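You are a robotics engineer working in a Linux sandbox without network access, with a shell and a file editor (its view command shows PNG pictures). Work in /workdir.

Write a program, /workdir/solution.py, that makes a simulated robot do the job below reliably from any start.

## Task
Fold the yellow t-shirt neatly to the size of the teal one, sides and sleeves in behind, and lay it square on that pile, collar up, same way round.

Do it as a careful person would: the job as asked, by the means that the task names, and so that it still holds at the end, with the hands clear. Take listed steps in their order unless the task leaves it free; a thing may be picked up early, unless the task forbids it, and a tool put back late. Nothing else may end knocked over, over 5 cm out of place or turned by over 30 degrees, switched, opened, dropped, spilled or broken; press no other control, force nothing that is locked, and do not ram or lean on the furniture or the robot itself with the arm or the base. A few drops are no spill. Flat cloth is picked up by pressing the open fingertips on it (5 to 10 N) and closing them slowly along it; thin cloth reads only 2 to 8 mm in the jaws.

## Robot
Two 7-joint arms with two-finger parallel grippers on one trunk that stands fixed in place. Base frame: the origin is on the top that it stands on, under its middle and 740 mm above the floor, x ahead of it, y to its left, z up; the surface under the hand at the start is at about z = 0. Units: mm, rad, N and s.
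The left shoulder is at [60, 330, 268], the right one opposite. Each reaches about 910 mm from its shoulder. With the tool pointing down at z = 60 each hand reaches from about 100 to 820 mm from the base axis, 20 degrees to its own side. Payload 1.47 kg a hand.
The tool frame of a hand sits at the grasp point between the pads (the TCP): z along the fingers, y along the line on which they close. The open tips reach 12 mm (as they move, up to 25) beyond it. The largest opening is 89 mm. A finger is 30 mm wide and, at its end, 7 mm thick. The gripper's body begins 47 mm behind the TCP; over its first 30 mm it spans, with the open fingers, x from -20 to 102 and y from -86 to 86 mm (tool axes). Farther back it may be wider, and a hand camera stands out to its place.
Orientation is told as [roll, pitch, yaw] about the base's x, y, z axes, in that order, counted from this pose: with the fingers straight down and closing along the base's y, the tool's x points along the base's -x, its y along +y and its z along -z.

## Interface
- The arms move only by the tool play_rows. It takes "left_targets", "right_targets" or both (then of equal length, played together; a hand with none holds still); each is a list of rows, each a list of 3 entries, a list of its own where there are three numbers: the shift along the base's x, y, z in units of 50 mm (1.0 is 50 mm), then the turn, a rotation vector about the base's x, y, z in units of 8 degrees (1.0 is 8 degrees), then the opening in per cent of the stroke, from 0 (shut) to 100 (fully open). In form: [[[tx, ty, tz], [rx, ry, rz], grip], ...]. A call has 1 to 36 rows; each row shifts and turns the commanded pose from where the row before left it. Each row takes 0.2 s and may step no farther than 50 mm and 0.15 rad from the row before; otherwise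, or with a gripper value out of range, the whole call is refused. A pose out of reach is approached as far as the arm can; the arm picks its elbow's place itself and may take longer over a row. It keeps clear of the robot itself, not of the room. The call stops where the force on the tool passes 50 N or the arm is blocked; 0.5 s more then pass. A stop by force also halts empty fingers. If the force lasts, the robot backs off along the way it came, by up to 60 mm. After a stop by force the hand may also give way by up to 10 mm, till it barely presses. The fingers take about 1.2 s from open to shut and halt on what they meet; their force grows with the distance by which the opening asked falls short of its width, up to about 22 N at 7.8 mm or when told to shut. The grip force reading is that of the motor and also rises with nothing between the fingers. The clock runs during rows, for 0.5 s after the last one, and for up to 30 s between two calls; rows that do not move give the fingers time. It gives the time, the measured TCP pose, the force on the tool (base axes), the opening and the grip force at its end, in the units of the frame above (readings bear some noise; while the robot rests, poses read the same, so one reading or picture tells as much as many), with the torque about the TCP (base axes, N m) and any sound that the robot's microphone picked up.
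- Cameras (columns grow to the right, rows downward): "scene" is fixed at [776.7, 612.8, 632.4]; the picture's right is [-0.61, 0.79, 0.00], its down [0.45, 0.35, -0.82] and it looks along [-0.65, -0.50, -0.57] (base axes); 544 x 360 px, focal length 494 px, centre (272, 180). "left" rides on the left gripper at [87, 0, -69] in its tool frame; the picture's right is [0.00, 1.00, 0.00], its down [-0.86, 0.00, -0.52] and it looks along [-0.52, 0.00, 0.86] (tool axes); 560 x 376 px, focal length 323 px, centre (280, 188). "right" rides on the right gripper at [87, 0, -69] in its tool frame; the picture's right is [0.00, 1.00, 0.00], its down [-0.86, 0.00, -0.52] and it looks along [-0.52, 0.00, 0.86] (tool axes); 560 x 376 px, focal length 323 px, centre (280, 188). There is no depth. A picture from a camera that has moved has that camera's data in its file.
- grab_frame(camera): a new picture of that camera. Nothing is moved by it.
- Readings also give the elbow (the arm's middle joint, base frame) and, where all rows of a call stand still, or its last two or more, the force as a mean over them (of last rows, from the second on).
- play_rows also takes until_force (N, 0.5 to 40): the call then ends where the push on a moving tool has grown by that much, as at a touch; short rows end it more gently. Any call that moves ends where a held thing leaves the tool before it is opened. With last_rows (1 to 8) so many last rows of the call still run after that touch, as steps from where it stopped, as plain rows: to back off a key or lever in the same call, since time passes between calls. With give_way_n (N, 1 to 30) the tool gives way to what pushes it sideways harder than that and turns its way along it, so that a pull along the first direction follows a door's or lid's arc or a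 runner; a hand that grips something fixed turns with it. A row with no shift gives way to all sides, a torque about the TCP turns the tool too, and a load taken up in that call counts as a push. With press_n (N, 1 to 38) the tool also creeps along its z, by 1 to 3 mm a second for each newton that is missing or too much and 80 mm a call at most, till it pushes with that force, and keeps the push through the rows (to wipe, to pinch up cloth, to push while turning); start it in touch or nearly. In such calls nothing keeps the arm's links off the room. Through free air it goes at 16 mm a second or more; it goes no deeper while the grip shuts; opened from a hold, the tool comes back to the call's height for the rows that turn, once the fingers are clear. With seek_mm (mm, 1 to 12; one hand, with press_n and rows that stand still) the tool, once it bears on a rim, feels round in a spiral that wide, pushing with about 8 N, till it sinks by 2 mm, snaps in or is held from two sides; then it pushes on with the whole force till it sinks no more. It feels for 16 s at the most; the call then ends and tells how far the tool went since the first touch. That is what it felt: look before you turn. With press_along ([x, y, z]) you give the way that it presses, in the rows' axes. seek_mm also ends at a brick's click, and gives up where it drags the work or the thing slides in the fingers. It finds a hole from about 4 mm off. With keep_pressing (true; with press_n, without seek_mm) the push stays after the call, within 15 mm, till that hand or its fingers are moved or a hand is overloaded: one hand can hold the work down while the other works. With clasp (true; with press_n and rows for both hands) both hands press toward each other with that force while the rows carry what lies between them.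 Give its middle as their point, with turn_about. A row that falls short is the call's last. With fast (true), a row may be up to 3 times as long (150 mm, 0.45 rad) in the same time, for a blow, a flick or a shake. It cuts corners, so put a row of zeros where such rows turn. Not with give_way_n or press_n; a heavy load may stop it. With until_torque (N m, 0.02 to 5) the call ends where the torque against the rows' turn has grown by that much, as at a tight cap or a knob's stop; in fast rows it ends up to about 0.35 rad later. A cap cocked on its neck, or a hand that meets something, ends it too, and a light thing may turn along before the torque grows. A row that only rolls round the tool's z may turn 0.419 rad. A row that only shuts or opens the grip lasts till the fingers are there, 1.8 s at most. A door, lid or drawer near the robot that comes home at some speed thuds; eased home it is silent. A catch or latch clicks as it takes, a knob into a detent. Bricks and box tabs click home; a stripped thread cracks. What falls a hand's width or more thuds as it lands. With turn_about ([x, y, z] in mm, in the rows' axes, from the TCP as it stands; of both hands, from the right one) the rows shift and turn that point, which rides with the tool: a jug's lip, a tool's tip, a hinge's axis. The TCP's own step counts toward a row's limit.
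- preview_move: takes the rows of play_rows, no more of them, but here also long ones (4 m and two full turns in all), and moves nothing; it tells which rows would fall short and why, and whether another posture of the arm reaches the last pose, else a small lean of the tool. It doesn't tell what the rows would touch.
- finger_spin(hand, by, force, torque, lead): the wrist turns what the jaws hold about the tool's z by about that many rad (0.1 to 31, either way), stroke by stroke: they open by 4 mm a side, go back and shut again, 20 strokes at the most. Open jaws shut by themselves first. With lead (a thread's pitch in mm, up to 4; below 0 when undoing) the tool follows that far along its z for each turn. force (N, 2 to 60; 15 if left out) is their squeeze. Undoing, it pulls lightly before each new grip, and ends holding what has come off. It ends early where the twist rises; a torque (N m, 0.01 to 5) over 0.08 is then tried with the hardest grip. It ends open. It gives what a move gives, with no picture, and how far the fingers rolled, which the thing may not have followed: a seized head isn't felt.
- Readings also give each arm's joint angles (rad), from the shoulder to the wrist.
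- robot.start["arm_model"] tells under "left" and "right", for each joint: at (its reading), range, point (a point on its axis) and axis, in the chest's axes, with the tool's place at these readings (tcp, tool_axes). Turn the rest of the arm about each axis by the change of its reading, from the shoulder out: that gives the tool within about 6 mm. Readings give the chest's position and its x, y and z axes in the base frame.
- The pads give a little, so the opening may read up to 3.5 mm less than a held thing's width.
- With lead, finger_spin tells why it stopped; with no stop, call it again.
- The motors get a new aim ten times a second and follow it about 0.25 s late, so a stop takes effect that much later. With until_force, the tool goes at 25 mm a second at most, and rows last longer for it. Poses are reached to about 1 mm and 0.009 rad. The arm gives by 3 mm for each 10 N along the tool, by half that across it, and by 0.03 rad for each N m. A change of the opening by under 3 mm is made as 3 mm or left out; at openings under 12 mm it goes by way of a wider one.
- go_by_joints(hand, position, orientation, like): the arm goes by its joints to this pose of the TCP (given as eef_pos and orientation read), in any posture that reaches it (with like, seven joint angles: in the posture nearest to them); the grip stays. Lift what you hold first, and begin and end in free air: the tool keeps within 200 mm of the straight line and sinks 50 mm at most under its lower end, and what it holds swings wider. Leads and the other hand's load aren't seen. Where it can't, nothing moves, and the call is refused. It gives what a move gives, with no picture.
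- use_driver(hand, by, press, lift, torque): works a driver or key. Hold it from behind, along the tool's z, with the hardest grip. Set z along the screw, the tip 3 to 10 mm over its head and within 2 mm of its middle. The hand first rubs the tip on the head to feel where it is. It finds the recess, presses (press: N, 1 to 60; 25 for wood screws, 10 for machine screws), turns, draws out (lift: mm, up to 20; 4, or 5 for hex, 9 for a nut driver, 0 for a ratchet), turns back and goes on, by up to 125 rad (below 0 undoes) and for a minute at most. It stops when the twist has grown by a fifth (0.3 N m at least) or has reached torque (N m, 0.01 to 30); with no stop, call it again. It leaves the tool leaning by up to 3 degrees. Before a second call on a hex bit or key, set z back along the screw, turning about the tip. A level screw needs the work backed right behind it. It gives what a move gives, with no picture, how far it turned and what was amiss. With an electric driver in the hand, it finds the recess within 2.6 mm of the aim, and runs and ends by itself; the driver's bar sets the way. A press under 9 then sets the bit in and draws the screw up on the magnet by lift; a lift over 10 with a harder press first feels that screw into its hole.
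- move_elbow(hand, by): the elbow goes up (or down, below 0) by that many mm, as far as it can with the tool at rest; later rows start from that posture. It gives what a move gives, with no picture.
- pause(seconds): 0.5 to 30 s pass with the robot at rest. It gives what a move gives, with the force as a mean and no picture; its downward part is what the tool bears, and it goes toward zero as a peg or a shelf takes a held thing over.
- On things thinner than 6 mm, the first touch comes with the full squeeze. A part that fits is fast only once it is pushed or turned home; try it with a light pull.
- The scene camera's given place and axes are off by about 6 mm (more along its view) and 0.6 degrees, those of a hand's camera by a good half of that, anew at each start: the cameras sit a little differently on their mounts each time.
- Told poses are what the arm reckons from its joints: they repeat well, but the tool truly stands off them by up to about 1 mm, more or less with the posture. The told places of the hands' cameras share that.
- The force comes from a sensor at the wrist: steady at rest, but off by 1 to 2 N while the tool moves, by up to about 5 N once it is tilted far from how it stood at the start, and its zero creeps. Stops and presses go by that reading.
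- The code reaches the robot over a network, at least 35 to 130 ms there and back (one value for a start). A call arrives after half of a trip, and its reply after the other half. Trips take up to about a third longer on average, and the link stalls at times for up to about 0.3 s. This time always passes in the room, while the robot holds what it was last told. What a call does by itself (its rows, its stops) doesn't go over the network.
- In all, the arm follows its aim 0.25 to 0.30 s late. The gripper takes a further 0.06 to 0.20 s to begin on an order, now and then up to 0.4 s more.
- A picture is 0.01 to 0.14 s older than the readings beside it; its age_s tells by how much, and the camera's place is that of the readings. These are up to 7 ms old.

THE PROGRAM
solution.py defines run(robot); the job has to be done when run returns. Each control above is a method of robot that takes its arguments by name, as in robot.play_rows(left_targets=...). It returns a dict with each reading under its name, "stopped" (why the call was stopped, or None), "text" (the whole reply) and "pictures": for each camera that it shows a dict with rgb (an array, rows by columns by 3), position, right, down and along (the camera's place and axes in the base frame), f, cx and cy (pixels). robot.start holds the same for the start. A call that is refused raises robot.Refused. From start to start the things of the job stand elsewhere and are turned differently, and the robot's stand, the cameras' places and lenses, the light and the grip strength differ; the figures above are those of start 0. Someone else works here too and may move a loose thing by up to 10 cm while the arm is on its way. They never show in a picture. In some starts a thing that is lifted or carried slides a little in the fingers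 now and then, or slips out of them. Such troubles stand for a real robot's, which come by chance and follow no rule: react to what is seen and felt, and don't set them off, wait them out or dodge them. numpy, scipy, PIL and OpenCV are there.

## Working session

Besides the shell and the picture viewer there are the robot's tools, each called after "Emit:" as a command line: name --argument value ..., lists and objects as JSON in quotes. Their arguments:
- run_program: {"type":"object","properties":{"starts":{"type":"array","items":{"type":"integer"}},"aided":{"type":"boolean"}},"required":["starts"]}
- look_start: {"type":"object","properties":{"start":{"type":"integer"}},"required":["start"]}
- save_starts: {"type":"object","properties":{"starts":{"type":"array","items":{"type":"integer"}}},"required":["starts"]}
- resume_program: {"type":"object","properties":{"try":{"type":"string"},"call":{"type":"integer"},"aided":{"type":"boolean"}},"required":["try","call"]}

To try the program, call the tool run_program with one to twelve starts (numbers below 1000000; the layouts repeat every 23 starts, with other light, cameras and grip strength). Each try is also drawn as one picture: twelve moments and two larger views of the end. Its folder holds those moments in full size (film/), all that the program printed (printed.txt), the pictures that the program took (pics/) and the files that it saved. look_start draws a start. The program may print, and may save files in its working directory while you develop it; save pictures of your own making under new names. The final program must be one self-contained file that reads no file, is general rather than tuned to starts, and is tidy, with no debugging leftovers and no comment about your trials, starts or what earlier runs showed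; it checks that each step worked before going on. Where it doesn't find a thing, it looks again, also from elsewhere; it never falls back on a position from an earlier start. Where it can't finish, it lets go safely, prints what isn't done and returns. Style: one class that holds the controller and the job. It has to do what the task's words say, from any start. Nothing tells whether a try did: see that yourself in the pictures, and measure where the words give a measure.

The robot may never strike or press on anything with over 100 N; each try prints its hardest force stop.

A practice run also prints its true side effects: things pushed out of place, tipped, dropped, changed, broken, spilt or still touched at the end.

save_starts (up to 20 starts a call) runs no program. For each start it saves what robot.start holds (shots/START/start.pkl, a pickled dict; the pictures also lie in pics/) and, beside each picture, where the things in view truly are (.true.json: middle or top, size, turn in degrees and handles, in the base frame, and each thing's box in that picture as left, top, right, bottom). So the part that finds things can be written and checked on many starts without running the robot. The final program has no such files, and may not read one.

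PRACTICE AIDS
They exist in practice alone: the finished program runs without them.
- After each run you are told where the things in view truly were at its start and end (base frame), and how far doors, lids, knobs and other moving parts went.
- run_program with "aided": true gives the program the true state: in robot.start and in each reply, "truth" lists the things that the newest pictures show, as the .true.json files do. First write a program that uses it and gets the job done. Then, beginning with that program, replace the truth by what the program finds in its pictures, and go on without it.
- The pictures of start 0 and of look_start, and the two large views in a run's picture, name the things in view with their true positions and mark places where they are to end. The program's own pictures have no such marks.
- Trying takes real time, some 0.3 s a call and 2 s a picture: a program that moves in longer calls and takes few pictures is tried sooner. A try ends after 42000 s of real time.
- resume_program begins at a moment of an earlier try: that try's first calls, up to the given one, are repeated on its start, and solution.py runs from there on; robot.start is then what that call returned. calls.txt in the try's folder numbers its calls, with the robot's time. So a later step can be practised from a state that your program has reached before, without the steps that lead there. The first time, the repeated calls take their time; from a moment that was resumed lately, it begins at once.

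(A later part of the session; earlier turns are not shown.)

```bash
cd /workdir && sed -n 830,1220p main.py
```

```text
        return Grasp(tip, unit(tip - inner), depth + 45 * bool(on_pile), gap)

    def tips(self):
        """Grasps at the tips of the cloth, those that stand out most first."""
        middle = GRID[self.view.cloth].mean()
        found = sorted(corners(self.view.rim, least=0.4), key=lambda c: -abs(c[0] - middle) - 30 * c[2])
        return [self.tip_grasp(place) for place, _, _ in found]

    def lobes(self, ends):
        """Grasps at the sharp corners that stick out sideways between two ends, the most like a sleeve first."""
        found = [(place, bend) for place, _, bend in corners(self.view.rim, least=0.8)
                 if min(abs(place - end) for end in ends) > 90]
        found.sort(key=lambda lobe: -off_segment(lobe[0], *ends) - 70 * lobe[1])
        return [self.tip_grasp(place) for place, _ in found]

    def lanes(self, hand):
        """The best few strips of table along which a hand can draw out the shirt, each as start and end."""
        lanes = self.placements()
        lanes = lanes.pick(self.pinchable(hand, lanes.world(270)) > -30)
        start, end = lanes.world(-270), lanes.world(270)
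        cost = 2 * short(self.reach(hand, start, 700), 20) + 2 * short(self.reach(hand, lanes.origin), 20)
        cost += 2 * pinch_cost(self.pinchable(hand, end)) + 0.02 * np.abs(lanes.origin - 400)
        for length in (300, 400, 500):
            tail = lanes.world(270 - length)
            cost += pinch_cost(self.by_pair((end, tail)) if length > 450 else self.by_either(tail))
            cost += 0.5 * (short(self.on_table(tail), 110) + short(self.clear(tail), 100))
        cost += 0.5 * (short(self.on_table(start), 60) + short(self.clear(lanes.world(110)), 60))
        cost += 2 * self.brushing(Frame(end, -1j * lanes.turn), np.array([30, 95 - 300j, 95 - 560j]))
        return [(start[k], end[k]) for k in best_few(cost, lanes, 4)]

    def draw_out(self, hand, grasp=None):
        """Let the shirt hang from one hand and draw it out on the table; False if the arm cannot."""
        now = self.pose(hand)
        at = self.jaw(grasp) if grasp else now.at
        for start, end in self.lanes(hand):
            lift = at + 0.3 * (self.spot - at) if self.reach(hand, at + 0.3 * (self.spot - at)) > 0 else at
            path = [Pose(at, 200.0 if grasp else max(now.height, 200.0)), Pose(lift, 520.0)]
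            path += self.swing(hand, lift, start, (590.0, 590.0))
            path += [Pose(start, 590.0), Pose(start, 520.0), Pose(end + 0.15 * (start - end), 70.0), Pose(end, 10.0)]
            if grasp:
                closings = [grasp.out * unit((p.at - self.base[hand]) / (at - self.base[hand])) for p in path]
                plan = self.plan_take({hand: grasp}, {hand: path}, {hand: closings}, slack=9.0)
                if plan is None:
                    continue
                self.missed.append(grasp.edge)
                self.take(plan, 20.0, 8.0)
                path = plan.carry[hand]
            else:
                twist = np.clip(now.yaw - self.bearing(hand, at), -2.5, 2.5)
                path = [p._replace(yaw=self.bearing(hand, p.at) + twist) for p in path]
                if not self.feasible({hand: path}):
                    continue
            self.move({hand: path[:5]}, dwell=2)
            self.move({hand: path[5:]})
            self.ends, self.missed, self.spot = [end], [], end + 0.45 * (start - end)
            self.release({hand: 20 * unit(end - start)})
            return True
        return False

    def open_out(self, wanted):
        """Draw the shirt out by the first of the wanted grasps, or else of its tips, that a hand can get."""
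        def doubt(grasp, hand):
            misses = sum(abs(grasp.edge - at) < 40 for at in self.missed)
            return short(self.pinchable(hand, grasp.edge), -10) // 15 + (self.reach(hand, grasp.edge) < -10) + misses

        options = [(grasp, hand) for grasp in wanted + self.tips()
                   for hand in sorted(HANDS, key=lambda h: -self.pinchable(h, grasp.edge))]
        options.sort(key=lambda option: doubt(*option))
        if not any(self.plan_take({h: grasp}, {}, {}) and self.draw_out(h, grasp) for grasp, h in options[:12]):
            raise Hitch("no tip of the shirt is in reach")

    def triangle_cost(self, lay):
        """How badly a shirt laid out by a hem corner and a sleeve would lie for the next grasp."""
        cost = 0
        for side in (1, -1):
            tip, end = lay.world(side * 110 - 285j), lay.world(-side * 235)
            cost += pinch_cost(self.by_pair((tip, end))) + short(self.on_table(tip), 45)
            cost += 0.5 * short(self.clear(lay.world(side * 190 - 150j)), 10)
        return cost

    def hem_cost(self, lay):
        """How badly a shirt laid out by its sleeves would lie for taking its hem."""
        hems = lay.world(160 - 325j), lay.world(-160 - 325j)
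        body = [lay.world(w) for w in (-160j, 160 - 160j, -160 - 160j, -325j)]
        return 2 * pinch_cost(self.by_pair(hems) - 10) + sum(0.5 * short(self.clear(z), 10) for z in body)

    def abreast_cost(self, left, right, slack=0.0):
        """How badly two hands would stand close beside each other, with their cameras turned outwards."""
        yaw = np.angle((left - right) / 1j)
        twists = (np.pi / 2 + SIDE[h] * (yaw - self.bearing(h, z)) for h, z in zip(HANDS, (left, right)))
        return sum(200 * short(2.8 + slack - twist) for twist in twists) + 2 * short(self.apart(left, right), 5)

    def folding_cost(self, shirt):
        """How badly a flat shirt would lie for folding."""
        rim = [shirt.world(w) for w in trace(PATTERN, 60.0)]
        cost = sum(0.5 * short(self.clear(z), 8) + 0.15 * short(self.on_table(z), 8) for z in rim)
        for side in (1, -1):
            stages = [[shirt.world(flank(w, side)) for w in pair]
                      for pair in ((215 + 120j, 145 + 403j), (-10 + 120j, 50 + 403j))]
            cost += 1.5 * pinch_cost(self.by_pair(*stages))
        line = shirt.turn * np.sign(shirt.turn.imag + 1e-6)
        for v, slack, margin in ((HEM.imag - 15, 0.0, self.pinchable), (230, 0.0, self.reach), (45, 0.2, self.reach)):
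            left, right = (shirt.world(1j * v) + SIDE[h] * 74 * line for h in HANDS)
            cost += self.abreast_cost(left, right, slack)
            for hand, z in zip(HANDS, (left, right)):
                cost += 2 * short(np.minimum(margin(hand, z), self.reach(hand, z, 705)), 12)
        cost += sum(60 * (shirt.off(frame) < 40) for frame in self.unfit)
        return cost + 40 * short(1.5 - np.abs(np.angle(-shirt.turn / self.home.turn)))

    def plan_lay(self, grasps, span, drape, cost_of, sides=(1, -1)):
        """The best few ways to lay down the shirt when it hangs from two grasps.

        A lay's frame has the held ends at -span/2 and span/2 and the cloth at negative v; the left
        hand is at side * span/2.
        """
        plans, everywhere, length = [], self.placements(), -drape[-1].imag
        now = [self.jaw(grasps[h]) for h in HANDS]
        for side in sides:
            left, right = (everywhere.world(s * span / 2) for s in (side, -side))
            keep = np.nonzero(self.by_both(left, right) > -45)[0]
            lay, left, right = everywhere.pick(keep), left[keep], right[keep]
            cost = 3 * pinch_cost(self.by_both(left, right)) + cost_of(lay)
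            cost += 0.02 * np.abs(lay.world(-0.5j * length) - 400)
            cost += 3 * self.brushing(lay, drape) + 0.4 * self.brushing(lay, drape[-2:] - 60j)
            for hand, end in zip(HANDS, (left, right)):
                passing = off_segment(self.base[hand], end, end - 1j * lay.turn * length)
                cost += short(passing, 205) + 10 * short(passing, 185)
            left, right = (z - 1j * lay.turn * (length + 20) for z in (left, right))
            cost += 2 * (short(self.reach("left", left, 790)) + short(self.reach("right", right, 790)))
            cost += sum(short(self.apart(*self.between(now, (left, right), share)), 50) for share in (0.35, 0.7, 1))
            cost += 4 * np.abs(np.angle((left - right) / (now[0] - now[1]))) + short(self.by_both(*now), 5)
            plans += [Lay(cost[k], grasps, lay.pick(k), side, span, drape) for k in best_few(cost, lay, 3)]
        return sorted(plans, key=lambda plan: plan.cost)

    @staticmethod
    def between(start, end, share):
        """A pair of places part of the way from one pair to another."""
        middle = (sum(start) + (sum(end) - sum(start)) * share) / 2
        a, b = (start[0] - start[1]) / 1j, (end[0] - end[1]) / 1j
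        span, angle = (part(a) + (part(b) - part(a)) * share for part in (np.abs, np.angle))
        half = span * 0.5j * np.exp(1j * angle)
        return middle + half, middle - half

    def lay_out(self, lay, spare=0.0):
        """Lift the shirt by two places, pull the spare length out of it and lay it down; False if the arms cannot."""
        _, grasps, frame, side, span, drape, _ = lay
        way, line, length = 1j * frame.turn, side * frame.turn, -drape[-1].imag
        ends = frame.origin + line * (span - spare) / 2 * np.array([1, -1])
        for run_up in np.arange(length + 90, length - 40, -10):
            if min(self.reach(h, end - way * run_up, 780) for h, end in zip(HANDS, ends)) > 15 and \
                    (run_up < length + 20 or not self.brushing(frame, drape[-2:] + 1j * (length - run_up))):
                break
        now, paths, closings = [self.jaw(grasps[h]) for h in HANDS], {}, {}
        lifts = [(self.between(now, ends - way * run_up, share), (length + 85) * rise)
                 for share, rise in ((0, 0.3), (0.12, 0.9), (0.55, 1), (1, 1))]
        for k, hand in enumerate(HANDS):
            touch = ends[k] - way * (run_up - 10)
            paths[hand] = [Pose(pair[k], height) for pair, height in lifts]
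            paths[hand] += [Pose(touch, length - 20), Pose(touch + way * (length - 90), 70.0),
                            Pose(ends[k] - way * 25, 22.0), Pose(ends[k], 7.0)]
            closings[hand] = [1j * (pair[0] - pair[1]) for pair, _ in lifts] + [way] * 2 + [way + SIDE[hand] * line] * 2
        plan = self.plan_take(grasps, paths, closings, slack=1.5)
        if plan is None:
            return False
        self.take(plan, 11.0, 8.0)
        paths = plan.carry
        if spare:
            self.move({h: path[:4] for h, path in paths.items()})
            self.move({h: [Pose(paths[h][3].at + SIDE[h] * line * spare * 0.8)] for h in HANDS}, until_force=2.5)
            gain = (abs(self.pose("left").at - self.pose("right").at) - (span - spare) - 8) / 2
            paths = {h: [p._replace(at=p.at + SIDE[h] * line * gain) for p in path[4:]] for h, path in paths.items()}
        self.move(paths)
        self.ends, self.spot = [self.pose(h).at for h in HANDS], frame.world(-0.5j * length)
        self.release({h: way * np.clip(self.clear(end) - 30, 5, 30) for h, end in zip(HANDS, self.ends)})
        return True

    def pairings(self, pair):
        """The ways to give two grasps to the two hands that look possible."""
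        ways = [dict(zip(HANDS, pair[::order])) for order in (1, -1)]
        return [grasps for grasps in ways if self.by_both(*(g.edge for g in grasps.values())) > -50]

    def lay_by_tips(self, pairs, drape, cost_of):
        """Lay the shirt out taut by whichever of some pairs of grasps suits the arms best."""
        lays = [lay for a, b in pairs for grasps in self.pairings((a, b))
                for lay in self.plan_lay(grasps, abs(a.edge - b.edge) - 30, drape, cost_of)]
        return any(self.lay_out(lay, 40.0) for lay in sorted(lays, key=lambda lay: lay.cost + 0.2 * lay.span)[:6])

    def end_grasp(self, end, out):
        """A grasp at the tip of the cloth that lies furthest out near where a hand let go."""
        near = self.view.rim[np.abs(self.view.rim - end) < 75]
        return self.tip_grasp(near[np.argmax(along(near, out))]) if len(near) else None

    def landmark(self, frame, corner, ends):
        """A grasp at a corner of the pattern that shows or was let go last, or at what shows of a sleeve."""
        expected, at_hem = frame.world(corner), corner.imag > ARMPIT.imag
        for end in ends:
            if abs(end - expected) < (95 if at_hem else 140):
                return self.end_grasp(end, unit(end - np.mean(ends)) + 0.6 * unit(expected - frame.world(230j)))
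        for place, out, _ in sorted(corners(self.view.rim), key=lambda c: abs(c[0] - expected)):
            if abs(place - expected) < (32 if at_hem else 55) and self.on_table(place) > 8:
                return Grasp(place, out, *self.CORNER_GRASP)
        stump = not at_hem and self.end_grasp(expected, unit(expected - frame.world(150j)))
        return stump if stump and self.on_table(stump.edge) > 8 else None

    def neighbours(self, ends):
        """Pairs of grasps: the tip that hung lowest between two ends, with either of those ends."""
        rim = self.view.rim
        apex = self.tip_grasp(rim[np.argmax(np.abs(across(rim - ends[0], unit(ends[1] - ends[0]))))])
        grasps = [self.end_grasp(end, unit(end - np.mean(ends)) + 0.6 * unit(end - apex.edge)) for end in ends]
        return [(apex, grasp) for grasp in grasps if grasp and abs(grasp.edge - apex.edge) > 230]

    def front_shows(self, frame):
        w = frame.local(GRID[self.view.ink])
        return ((np.abs(w.real) < 90) & (np.abs(w.imag - 170) < 75)).sum() * CELL ** 2 > 250

    def lay_by_hem(self, hems, frame, front_up):
        """Lay the shirt out by its hem corners: face down for folding, or so that the hands can swap corners."""
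        span, lays = 2 * (HEM.real - 0.7 * (self.CORNER_GRASP[0] - FINGER)) + 4, []
        for grasps in self.pairings(hems):
            down = np.sign(along(grasps["left"].edge - grasps["right"].edge, frame.turn)) * (-1 if front_up else 1)
            flat = self.plan_lay(grasps, span, HEM_DRAPE,
                                 lambda lay: self.folding_cost(lay.advanced(1j * HEM_DRAPE[-1].imag, 0.0)))
            lays += [lay for lay in flat if lay.side == down]
            if min(lay.cost for lay in lays) > flat[0].cost + 50:
                for side in (1, -1):
                    swaps = self.plan_lay(grasps, span, HEM_DRAPE, lambda lay: self.swap_cost(lay, side), [side])
                    extra = flat[0].cost + 10 + 120 * self.swaps
                    lays += [lay._replace(cost=lay.cost + extra, swap=True) for lay in swaps]
        for lay in sorted(lays, key=lambda lay: lay.cost)[:6]:
            if self.lay_out(lay):
                self.swaps += lay.swap
                return True
        return False

    def swap_cost(self, lay, side):
        """How badly a shirt laid out by its hem would lie for each hand to take the other corner."""
        body = [lay.world(u - 1j * v) for u in (-150, 0, 150) for v in (100, 250)]
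        return 3 * short(self.by_both(lay.world(-side * 160), lay.world(side * 160)), 25) + \
            sum(0.2 * short(self.clear(z), 10) + 0.1 * short(self.on_table(z), 10) for z in body)

    def lay_by_length(self, end):
        """Take a drawn-out shirt by its two ends; if it is short, draw it out again, by turns by tail and lobe."""
        rim = self.view.rim
        tail = rim[np.argmax(np.abs(rim - end))]
        head = rim[np.argmax(np.abs(rim - tail) - np.abs(rim - end) / 2)]
        pair = self.tip_grasp(tail), self.tip_grasp(head)
        self.draws += 1
        long = abs(head - tail) > self.DIAGONAL - 12 * max(self.draws - 4, 0)
        if long and self.lay_by_tips([pair], DIAGONAL_DRAPE, self.triangle_cost):
            self.draws = self.lays = self.swaps = 0
        else:
            self.open_out(([] if long or self.draws % 2 else self.lobes([head, tail])) + [pair[0]])

    def spread(self):
        """Take the shirt one step nearer to lying flat and face down; True if it does and can be folded there."""
        ends, self.ends = self.ends, []
        if len(ends) == 1:
            return self.lay_by_length(ends[0])
        score, frame = self.recognise(ends)
        known = score > 330
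        hems, sleeves = ([known and self.landmark(frame, flank(w, s), ends) for s in (1, -1)] for w in (HEM, SLEEVE))
        front_up = known and self.front_shows(frame)
        misfit, self.frame = self.match(frame, []) if known else (np.inf, None)
        flat = misfit < 20 + 2 * self.lays + 3 * self.restarts and score > 560 - 60 * self.restarts
        if flat and not front_up and self.foldable():
            return True
        self.lays += 1
        # A corner of the hem that hung free is a true one; one that was held may be doubled over.
        held = sum(any(abs(grasp.edge - end) < 90 for end in ends) for grasp in hems if grasp)
        close = score > 600 and misfit < 45
        promising = not held or close and (self.lays < 4 or misfit < 25)
        laid = self.lays <= 6 and (
            all(hems) and promising and self.lay_by_hem(hems, frame, front_up) or
            all(sleeves) and self.lay_by_tips([sleeves], SLEEVE_DRAPE, self.hem_cost) or
            all(hems) and (held < 2 or close or flat) and self.lay_by_hem(hems, frame, front_up) or
            ends and held < 2 and self.lays < 3 and self.lay_by_tips(self.neighbours(ends), SIDE_DRAPE, self.hem_cost))
        if not laid:
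            self.restarts += bool(ends)
            self.lays = self.swaps = 0
            wanted = list(filter(None, sleeves)) + (self.lobes(ends) if ends else []) + list(filter(None, hems))
            self.open_out(wanted + self.tips()[self.restarts % 3:])
        return False

    # ------------------------------------------------------------------ folding

    def plan_flip(self, moves, level, arc):
        """A plan to carry each grasp over in an arc so that its edge lands on a goal, or None."""
        def margin(hands):
            return min(self.pinchable(h, z) for h, (grasp, goal) in zip(hands, moves) for z in (grasp.edge, goal))

        for hands in sorted(itertools.permutations(HANDS, len(moves)), key=lambda hands: -margin(hands)):
            grasps, paths = {}, {}
            for hand, (grasp, goal) in sorted(zip(hands, moves)):
                start = self.jaw(grasp)
                end = goal - unit(goal - start) * (grasp.depth - FINGER)
                grasps[hand] = grasp
                paths[hand] = [Pose(start + (end - start) * share, level + arc * abs(end - start) * rise)
                               for share, rise in FOLDING_STROKE]
            if len(moves) == 2 and min(self.apart(a.at, b.at) for a, b in zip(*paths.values())) < -15 or \
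                    max(abs(self.jaw(grasp) - self.base[h]) for h, grasp in grasps.items()) > 770:
                continue
            plan = self.plan_take(grasps, paths, {h: [grasps[h].out] * 6 for h in hands})
            if plan:
                return plan
        return None

    def flip(self, plan, thickness):
        if plan is None:
            raise Hitch("the fold is out of reach")
        errors = self.take(plan, thickness, 12.0)
        self.move({h: [p._replace(at=p.at + errors[h]) for p in path] for h, path in plan.carry.items()}, step=30.0)
        self.release({h: -grasp.out * (grasp.depth + 12) for h, grasp in plan.grasps.items()})

    def outermost(self, side, low, high):
        """The point of the rim furthest out to one side between two levels of the shirt."""
        w = self.frame.local(self.view.rim)
        w = w[(w.imag > low) & (w.imag < high)]
        if not len(w):
            raise Hitch("the shirt has lost its shape")
        return w[np.argmax(side * w.real)]

    def edge_grasp(self, edge, out, sizes):
        """A grasp at a place on the shirt's rim, deeper after each miss."""
        return Grasp(self.frame.world(edge), out * self.frame.turn, *(size + 5 * self.retry for size in sizes))

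    def side_moves(self, side, inset=0.0):
        """Grasps at the sleeve, so far in from its tip, and at the hem, each with the place where it is to land."""
        crease, moves = side * self.size.real / 2, []
        for low, high, deeper, inward in ((105, 135, 4, inset), (HEM.imag - 38, HEM.imag - 30, 0, 0)):
            edge = self.outermost(side, low, high)
            inward = max(inward, 1.5 * short(self.on_table(self.frame.world(edge)), 24))
            edge -= side * min(inward, short(150 - side * edge.real))
            grasp = self.edge_grasp(edge, side, np.add(self.SIDE_GRASP, deeper))
            moves.append((grasp, self.frame.world(2 * crease - edge.conjugate())))
        return moves

    def half_moves(self, places):
        """Grasps at the hem, at the given places across it, that fold the shirt to the pile's length."""
        w, crease = self.frame.local(self.view.rim), self.size.imag + self.CREASE
        edges = [u + 1j * w[np.abs(w.real - u) < 8].imag.max() for u in places]
        return [(self.edge_grasp(edge, 1j, self.HEM_GRASP), self.frame.world(edge.conjugate() + 2j * crease))
                for edge in edges]

    def plan_side(self, side):
        """A plan to fold one side over with both hands, or None."""
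        plans = (self.plan_flip(self.side_moves(side, inset), 13.0, self.SIDE_ARC) for inset in (0, 25, 50))
        return next(filter(None, plans), None)

    def foldable(self):
        """Whether both sleeves lie outside the body and two hands can make all the folds where the shirt lies."""
        if min(side * self.outermost(side, 105, 190).real for side in (1, -1)) < 180 - 5 * self.lays or \
                self.folding_cost(self.frame) > self.AWKWARD + 80 * self.restarts or \
                any(self.frame.off(frame) < 15 for frame in self.unfit):
            return False
        half = self.half_moves(np.array([1, -1]) * (self.size.real / 2 - 20))
        if all(self.on_table(grasp.edge) > 12 for side in (1, -1) for grasp, _ in self.side_moves(side)) and \
                self.plan_side(1) and self.plan_side(-1) and self.plan_flip(half, 13.0, self.SIDE_ARC):
            return True
        self.unfit.append(self.frame)
        return False

    def fold_side(self, side):
        """Fold one side and its sleeve onto the shirt's back: in one go, or else the sleeve first."""
        moves, plan = self.side_moves(side), self.plan_side(side)
        if not plan:
            self.flip(self.plan_flip(moves[:1], 13.0, self.SIDE_ARC), 6.0)
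            self.look(self.frame.world(220j))
            self.park()
            plan = self.plan_flip([(self.side_moves(side)[1][0], moves[1][1])], 11.0, self.SIDE_ARC)
        self.flip(plan, 6.0)

    def fold_half(self):
        """Fold the lower half over the upper one."""
        sides = np.array([self.outermost(side, HEM.imag - 45, HEM.imag - 25).real for side in (1, -1)])
        plans = (self.plan_flip(self.half_moves(sides - np.array([inset, -inset])), 20.0, self.HALF_ARC)
                 for inset in (20, 14, 26))
        self.flip(next(filter(None, plans), None), 11.0)
        self.spot = self.frame.world(115j)

    # ------------------------------------------------------------------ sliding the pile

    def pile_room(self):
        """Map of how far each place is from what the sliding pile must not run into or off."""
        room = np.minimum(self.on_table(GRID) + 30, self.off_feet(GRID))
        for back in self.edges[0][0] * QUARTERS:
            if back.real < -0.3:
                room = np.minimum(room, max(along(base, back) for base in self.base.values()) + 90 - along(GRID, back))
        if not self.stacked:
            cloth = self.view.cloth
            room = np.minimum(room, CELL * (distance_transform_edt(~cloth) - distance_transform_edt(cloth)))
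        return room
```

```bash
cd /workdir && sed -n 1220,1580p main.py
```

```text
        return room

    def pile_margin(self, room, pile):
        rim = trace(np.array([self.size, -self.size.conjugate(), -self.size, self.size.conjugate()]) / 2, 26.0)
        return np.min([room[cells(pile.world(w))] for w in rim], axis=0)

    def pusher(self, shift, angle):
        """Which way and where two fingertips push the pile for a motion, in its own axes, and how unsure that is."""
        way = 1j ** np.rint(np.angle(shift) / (np.pi / 2))
        depth, width = (np.abs(along(self.size, direction)) / 2 for direction in (way, 1j * way))
        forward = np.maximum(along(shift, way), 1.0)
        slant = across(shift, way) / forward
        centre = -depth * slant - self.GYRATION ** 2 * angle / forward
        offset = np.clip(centre, 80 - width, width - 80)
        return way, way * (1j * offset - depth), short(26 - np.abs(centre - offset)) + 100 * short(0.37 - np.abs(slant))

    def leg_cost(self, room, start, goal, caution):
        """Cost of moving the pile in one go, for either hand: pressed on from above, or pushed once it is loaded."""
        shift, angle = start.motion_to(goal)
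        frames = [start.advanced(shift * share, angle * share) for share in np.linspace(0, 1, 8)]
        margins = np.array([self.pile_margin(room, frame) for frame in frames[1:]])
        cost = 8 + 0.02 * np.abs(shift) + 4 * np.abs(angle)
        cost = cost + np.mean(4 * short(margins, 4) + 0.3 * short(margins, 22), axis=0)
        places = [frame.origin for frame in frames]
        if self.stacked:
            way, contact, doubt = self.pusher(shift, angle)
            places = [frames[0].world(contact - 50 * way)] + [frame.world(contact - 10 * way) for frame in frames]
            cameras = [frame.world(contact - 130 * way) for frame in frames]
            cost = cost + caution * np.minimum(doubt, 150) * (1 + np.abs(shift) / 150)
            cost += short(np.min([self.off_feet(z) for z in places + cameras], axis=0), 60)
            twists = [[np.angle(-way * frame.turn / (z - self.base[hand])) for z, frame in zip(places[1:], frames)]
                      for hand in HANDS]
            cost = cost + np.minimum(300 * short(2.75 - np.abs(np.unwrap(twists, axis=1)).max(axis=1)), 80)
        reach = np.min([[self.reach(hand, z, 700 if self.stacked else 740) for z in places] for hand in HANDS], axis=1)
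        cost = cost + 0.3 * short(reach, 10) + 4 * short(reach, -20)
        for hand, a, b in self.barred:
            cost[HANDS.index(hand)] += 40 * (start.off(a) + goal.off(b) < 130)
        return cost

    def one_leg_from(self, frame):
        """Frames to which the pile can be moved from a frame in one go, or from which it can be moved there."""
        way, length, slant, bend = combinations(QUARTERS, np.geomspace(12, 600, 26), *[np.linspace(-1, 1, 9)] * 2)
        if self.stacked:
            return frame.advanced(way * length * (1 + 0.36j * slant), bend * length / 260)
        return frame.advanced(way * length * np.exp(0.7j * slant), 2.4 * bend)

    def plan_legs(self, room, goal):
        """Cost of the pile's best way of up to three legs to a goal, and the hand and the end of its first leg."""
        near = goal.advanced(*combinations([0, 16, -16, 16j, -16j], np.linspace(-0.2, 0.2, 5)))
        vias, lasts = (near.joined(self.one_leg_from(frame)) for frame in (self.pile, goal))
        first = self.leg_cost(room, self.pile, vias, 2.0)
        rest, last = (np.minimum(self.leg_cost(room, frames, goal, 0.7).min(axis=0), miss(frames, goal))
                      for frames in (vias, lasts))
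        some = best_few(first.min(axis=0) + 0.02 * vias.off(goal), vias, 240, np.clip(vias.off(self.pile) / 2, 20, 90))
        ends = best_few(last + 0.02 * lasts.off(self.pile), lasts, 240, np.clip(lasts.off(goal) / 2, 12, 90))
        middle = self.leg_cost(room, vias.pick(some[:, None]), lasts.pick(ends), 0.7).min(axis=0)
        rest[some] = np.minimum(rest[some], (middle + last[ends]).min(axis=1))
        cost = first + 0.9 * rest + 100 * (rest > 15) * (vias.off(self.pile) < 50)
        hand, via = np.unravel_index(cost.argmin(), cost.shape)
        return cost.min(), HANDS[hand], vias.pick(via)

    def drag_pile(self, hand, frames):
        """Press on the pile and lead it through some frames; False if the arm cannot."""
        outs = frames.origin - self.base[hand]
        far = np.abs(outs).argmax()
        places = frames.world(-unit(outs[far]) / frames.turn[far] * np.clip(abs(outs[far]) - 690, 0, 35))
        bearings = np.unwrap(self.bearing(hand, places))
        twists = np.unwrap(np.angle(frames.turn)) - bearings
        yaws = bearings + twists - (twists.max() + twists.min()) / 2
        path = [Pose(at, PILE_TOP - 12, yaw, 0j, STROKE) for at, yaw in zip(places, yaws)]
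        flight = self.approach({hand: path[0]._replace(height=HOVER + 15)}, {hand: path})
        if flight is None:
            return False
        self.move(flight)
        self.raise_elbow(hand)
        self.move({hand: [Pose(height=PILE_TOP - 8, lean=0j)]}, step=25.0)
        self.press([hand])
        if self.pose(hand).height < PILE_TOP / 4:
            raise Hitch("the pile is not where it was")
        path = [Pose(lean=0j)] * 6 + [pose._replace(height=None) for pose in path[1:]]
        self.move({hand: path}, step=27.0, dwell=1, press_n=self.SLIDE_PRESS)
        self.pile = frames.pick(np.abs(places - self.pose(hand).at).argmin())
        self.move({hand: [Pose(height=HOVER + 25)]})
        return True

    def push_pile(self, hand, frames, way, contact):
        """Push the pile at its foot through some frames, the way and at the place given; False if the arm cannot."""
        steps = frames.pick([0, *range(len(frames.origin)), -1])
        places = steps.world(contact - way * np.r_[46, np.full(len(frames.origin), 9), 38])
        bearings, yaws = self.bearing(hand, places), np.unwrap(np.angle(-way * steps.turn))
        yaws += nearest(yaws.mean(), bearings.mean()) - yaws.mean()
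        if np.abs(yaws - bearings).max() > 2.97:
            return False
        path = [Pose(at, self.PUSH_HEIGHT, yaw, self.PUSH_LEAN * way * turn, STROKE)
                for at, yaw, turn in zip(places, yaws, steps.turn)]
        path.append(path[-1]._replace(height=HOVER + 35))
        flight = self.approach({hand: path[0]._replace(height=HOVER + 35)}, {hand: path})
        if flight is None:
            return False
        self.move(flight)
        self.move({hand: [path[0]._replace(height=height) for height in (20.0, 4.0)] + path}, step=28.0)
        self.pile = frames.pick(-1)
        return True

    def slide(self, hand, goal):
        """Move the pile to a goal by a steady motion and measure it afresh; False if the arm cannot."""
        shift, angle = self.pile.motion_to(goal)
        shares = np.linspace(0, 1, int(abs(shift) / 55 + abs(angle) / 0.26) + 2)
        frames, self.touched = self.pile.advanced(shift * shares, angle * shares), True
        self.park()
        if self.stacked:
            done = self.push_pile(hand, frames, *self.pusher(shift, angle)[:2])
        else:
            done = self.drag_pile(hand, frames)
        if done:
            self.find_pile()
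        return done

    def move_pile(self, goal, good_enough):
        """Slide the pile towards a goal, looking after each leg, until it lies well enough or gets no nearer."""
        costs, self.barred = [np.inf] * 2, []
        while len(costs) + len(self.barred) < 16 and not good_enough():
            cost, hand, via = self.plan_legs(self.pile_room(), goal)
            if cost + 8 > miss(self.pile, goal) or cost > costs[-2] and not self.stacked:
                break
            if self.slide(hand, via):
                costs.append(cost)
            else:
                self.barred.append((hand, self.pile, via))

    def place_pile(self, cost_of, spare):
        """Slide the pile to where it is of most use, unless it lies nearly as well as that."""
        if cost_of(self.pile) <= spare:
            return
        room, places = self.pile_room(), self.placements(20, 800)
        places = places.pick(self.pile_margin(room, places) > 14)
        cost = cost_of(places) + 0.5 * short(self.pile_margin(room, places), 30)
        cost += 0.03 * np.abs(places.origin - self.home.origin) + 14 * np.abs(np.angle(places.turn / self.home.turn))
        if cost_of(self.pile) <= cost_of(places.pick(cost.argmin())) + spare:
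            return
        direct = cost + self.leg_cost(room, self.pile, places, 2.0).min(axis=0)
        goals = {*best_few(cost, places, 4), *best_few(direct, places, 2)}
        effort, k = min((cost[k] + self.plan_legs(room, places.pick(k))[0], k) for k in goals)
        if effort < cost_of(self.pile) + 25:
            self.move_pile(places.pick(k), lambda: cost_of(self.pile) < cost_of(places.pick(k)) + spare)

    def bring_home(self):
        """Put the pile back where it stood, the way round it stood."""
        self.move_pile(self.home, lambda: miss(self.pile, self.home) < 12)
        if abs(self.pile.origin - self.home.origin) > 32 or abs(self.pile.turn - self.home.turn) > 0.35:
            raise Hitch("the pile is not back in its place")

    def parking_cost(self, pile):
        """How much a pile would be in the way of spreading the shirt."""
        zone = (np.arange(120, 701, 58)[:, None] + 1j * np.arange(-360, 361, 60)).ravel()
        zone = zone[(self.on_table(zone) > 0) & (np.abs(zone - 250) < 470)]
        return sum(0.2 * short(np.abs(z - pile.origin), 210) for z in zone)

    # ------------------------------------------------------------------ stacking

    def packet_grasps(self):
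        """Grasps at the lower corners of the folded shirt, the length that hangs from them and its whole length."""
        frame, (depth, gap) = self.frame, np.add(self.PACKET_GRASP, 6 * self.retry)
        w = frame.local(self.view.rim)
        sides = np.array([self.outermost(side, 70, 190).real for side in (1, -1)])
        margin = np.clip((np.ptp(sides) - self.PACKET_SPAN) / 2 - 3 * self.retry, 16, 24)
        places = sides - margin * np.array([1, -1])
        edges = [w[np.abs(w.real - u) < 12].imag.max() for u in places]
        inset = min(edges) - depth
        grasps = [Grasp(frame.world(u + 1j * edge), 1j * frame.turn, edge - inset, min(gap - depth + edge - inset, 86))
                  for u, edge in zip(places, edges)]
        crease = w[np.abs(w.real - sides.mean()) < 40].imag.max()
        collar = w.imag.min() if self.on_table(frame.origin) > 0 else crease - self.size.imag
        return grasps, inset + FINGER - collar, crease - collar

    def landing(self, pile, grasps, hang, length):
        """The way the hands go as they lay the folded shirt on a pile, and where each of them starts and ends."""
        way, line = 1j * pile.turn, (self.jaw(grasps[0]) - self.jaw(grasps[1])) * -pile.turn / self.frame.turn
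        ends = [pile.origin + way * (hang - length / 2) + side * line / 2 for side in (1, -1)]
        return way, [end - way * (hang + self.PACKET_DRAG) for end in ends], ends

    def stacking_cost(self, pile):
        """How badly a pile would lie for taking the folded shirt."""
        grasps, hang, length = self.packet_grasps()
        now, swing = [self.jaw(g) for g in grasps], np.angle(-pile.turn / self.frame.turn)
        _, starts, ends = self.landing(pile, grasps, hang, length)
        order = 1 if self.by_both(*now) > self.by_both(*now[::-1]) else -1
        cost = 3 * np.abs(swing) + 100 * short(self.PACKET_SWING - np.abs(swing))
        cost += 0.02 * np.abs(np.mean(starts, axis=0) - np.mean(now))
        for (left, right), far in ((starts[::order], 680), (ends[::order], 690)):
            cost += 2 * (pinch_cost(self.reach("left", left, far)) + pinch_cost(self.reach("right", right, far)))
            cost += self.abreast_cost(left, right)
        cost += 15 * short(0.5 - np.abs(np.angle(pile.turn / self.home.turn)))
        cost += sum(80 * (pile.off(frame) < 70) for frame in self.unfit)
        return cost + sum(3 * short(np.abs(g.edge + 25 * g.out - pile.origin), 170) for g in grasps)

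    def plan_stack(self):
        """A plan to lift the folded shirt by two corners and lay it on the pile the other way up, or None."""
        pair, hang, length = self.packet_grasps()
        way, starts, ends = self.landing(self.pile, pair, hang, length)
        out, now = pair[0].out, [self.jaw(g) for g in pair]
        high, low = PILE_TOP + hang, PILE_TOP + self.PACKET_DROP
        order = max((1, -1), key=lambda order: self.by_both(*now[::order]))
        paths, closings, peeled = {}, {}, np.array(now) - out * self.PACKET_PEEL
        middle, line, shares = peeled.mean(), (now[0] - now[1]) / 2, np.array([0.5, 1])
        turns = np.exp(1j * np.angle(way / -out) * shares)
        for hand, k in zip(HANDS, (0, 1)[::order]):
            aloft = middle + (np.mean(starts) - middle) * shares + (1 - 2 * k) * line * turns
            paths[hand] = [Pose(now[k] - out * 12, 60.0), Pose(peeled[k], hang - 10),
                           Pose(aloft[0], high + 25), Pose(aloft[1], high + 25), Pose(starts[k] + way * 8, high - 5),
                           Pose(ends[k] - way * (30 + self.PACKET_DRAG), low + 50), Pose(ends[k] - way * 8, low + 12),
                           Pose(ends[k], low)]
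            closings[hand] = [out, out, out * turns[0]] + [way] * 5
        return self.plan_take(dict(zip(HANDS, pair[::order])), paths, closings, tilt=self.PACKET_TILT)

    def stack(self):
        """Bring the pile to where both hands reach it, if it is not there, and lay the folded shirt on it."""
        self.place_pile(self.stacking_cost, 25)
        self.park()
        plan = self.plan_stack()
        if plan is None:
            self.unfit.append(self.pile)
            raise Hitch("the pile cannot be reached")
        self.take(plan, 22.0, 5.0)
        if not self.retry and max(self.state[h + "_gripper_width"] for h in HANDS) < self.PACKET_BITE:
            self.release({h: 0.7 * g.depth * g.out for h, g in plan.grasps.items()})
            raise Hitch("the fingers caught only the outer layers")
        self.move({h: path[:4] for h, path in plan.carry.items()}, step=35.0, dwell=3)
        self.move({h: path[4:] for h, path in plan.carry.items()}, step=25.0)
        self.stacked, self.seat, self.spot = True, None, self.pile.origin
        self.release({h: 1j * self.pile.turn * (g.depth + 10) * 0.7 for h, g in plan.grasps.items()})

    # ------------------------------------------------------------------ the job

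    def shape(self, folds):
        """Outline of the shirt after the given folds: 1 and -1 for its sides, 0 for its lower half."""
        edge = self.size.real / 2
        folded = np.r_[HALF[:3], edge + 27j, edge + 1j * (self.size.imag if 0 in folds else HEM.imag)]
        right, left = (folded if side in folds else HALF for side in (1, -1))
        return np.r_[right, -left[:0:-1].conj()]

    def match(self, guess, folds):
        """Fit the outline due after the given folds to the shirt; gives the worst misfit and the frame.

        Sleeves that are still to be folded and the very corners of the hem may lie as they like.
        """
        shape, rim = self.shape(folds), self.view.rim
        rim, due = rim[self.on_table(rim) > 6], trace(shape, 4.0)
        middle = guess.world(shape.mean()) + GRID[self.view.cloth].mean() - GRID[paint(guess.world(shape))].mean()

        def counts(frame, z):
            w = frame.local(z)
            sleeve = (np.abs(w.real) > 145) & (np.abs(w.real) < 270) & (np.abs(w.imag - 115) < 115)
            free = sleeve & ~np.isin(np.sign(w.real), folds)
            return z[~free & (np.abs(np.abs(w.real) + 1j * w.imag - HEM) > 25) & (self.on_table(z) > 14)]

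        fits = []
        for turn in guess.turn * np.exp(1j * np.array([0, -0.3, 0.3])):
            frame = register(rim, shape, Frame(middle - turn * shape.mean(), turn), (40, 30, 20, 16, 14, 14))[0]
            pairs = (counts(frame, frame.world(due)), rim), (counts(frame, rim), frame.world(due))
            fits.append((max(cKDTree(xy(b)).query(xy(a))[0].max() for a, b in pairs), frame))
        return min(fits, key=lambda fit: fit[0])

    def bulges(self):
        """Whether the folded shirt is too wide for the pile and there is time to fold it anew."""
        width = np.ptp(self.frame.local(self.view.rim).real)
        return width > self.size.real + self.BULGE and self.in_time()

    def in_time(self):
        return self.state["time"] < self.PATIENCE - self.ROUND

    def flaw(self, top):
        """By how much the shirt on the pile misses the pile's edges or size, or its print the middle."""
        w, half = xy(self.pile.local(top.rim)), xy(self.size) / 2 + CELL / 2
        low, high = w.min(axis=0) + half, w.max(axis=0) - half
        printed = self.pile.local(top.printed.mean())
        return max(np.abs([low, high, high - low]).max(), abs(printed.real), 30 - printed.imag)

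    def finish(self):
        """Check the shirt on the pile and take the pile back to its place; False if the shirt has to be folded anew."""
        if self.seat is None:
            top = self.top_shirt(self.pile.origin)
            self.neat = top is not None and self.flaw(top) < self.FLAW
            if top is None or not self.neat and self.in_time():
                self.stacked, self.folds, self.refolds = False, [], self.refolds + 1
                return False
            self.seat = top.frame.motion_to(self.pile)
        else:
            self.find_pile()
        self.bring_home()
        return True

    def inspect(self):
        """Look where the pile and the shirt are and which folds the shirt has."""
        self.track_pile()
        if self.spot is None:
            self.survey()
        level = 3.0 + len(self.folds) ** 2 + PILE_TOP * (self.off_pile(self.spot) < 0)
        view = self.look(self.spot, level, 330.0 if 0 in self.folds else 500.0)
        if view.rim is None:
            self.spot = None
            raise Hitch("the shirt is not where it was")
        self.spot = GRID[view.cloth].mean()
        self.park()
        if self.folds:
            fits = [(*self.match(self.frame, folds), folds) for folds in (self.folds, self.folds[:-1])]
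            misfit, self.frame, self.folds = min(fits, key=lambda fit: fit[0])
            if misfit > self.MISFIT or 0 in self.folds and self.bulges():
                self.folds = []

    def step(self):
        """Do the next thing that the shirt needs; True once it is on the pile and the pile in its place."""
        if self.stacked:
            return self.finish()
        self.inspect()
        if not self.folds and self.off_pile(GRID[self.view.cloth]).min() > -25:
            before = self.pile
            self.place_pile(self.parking_cost, 20)
            if self.pile.off(before) > 15:
                self.look(self.spot)
                self.park()
        if not (self.folds or self.spread()):
            self.attempts, self.retry = [], 0
            return False
        self.retry = self.attempts.count(len(self.folds))
        self.attempts.append(len(self.folds))
        if self.retry > 2:
            self.folds, self.unfit = [], self.unfit + [self.frame]
        elif 0 in self.folds:
            self.stack()
        elif len(self.folds) == 2:
            self.folds.append(0)
            self.fold_half()
        else:
            self.folds.append(-self.folds[0] if self.folds else 1)
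            self.fold_side(self.folds[-1])
        return False

    def run(self):
        """Work until the job is done, letting go and looking again after each hitch, and tell how it ended."""
        while self.state["time"] < self.PATIENCE:
            try:
                if self.step():
                    self.park()
                    print("The yellow shirt lies folded on the pile." if self.neat else
                          "Not done: the yellow shirt is on the pile, but not neatly.")
                    return
            except (Hitch, ValueError, self.robot.Refused) as hitch:
                print(f"Trying again: {hitch}.")
                self.let_go()
        with contextlib.suppress(Hitch):
            if self.pile and not self.stacked:
                self.bring_home()
        self.let_go()
        print("Not done: the pile is not back in its place." if self.stacked else
              "Not done: the yellow shirt does not lie folded on the pile.")


def run(robot):
    ShirtFolder(robot).run()
```

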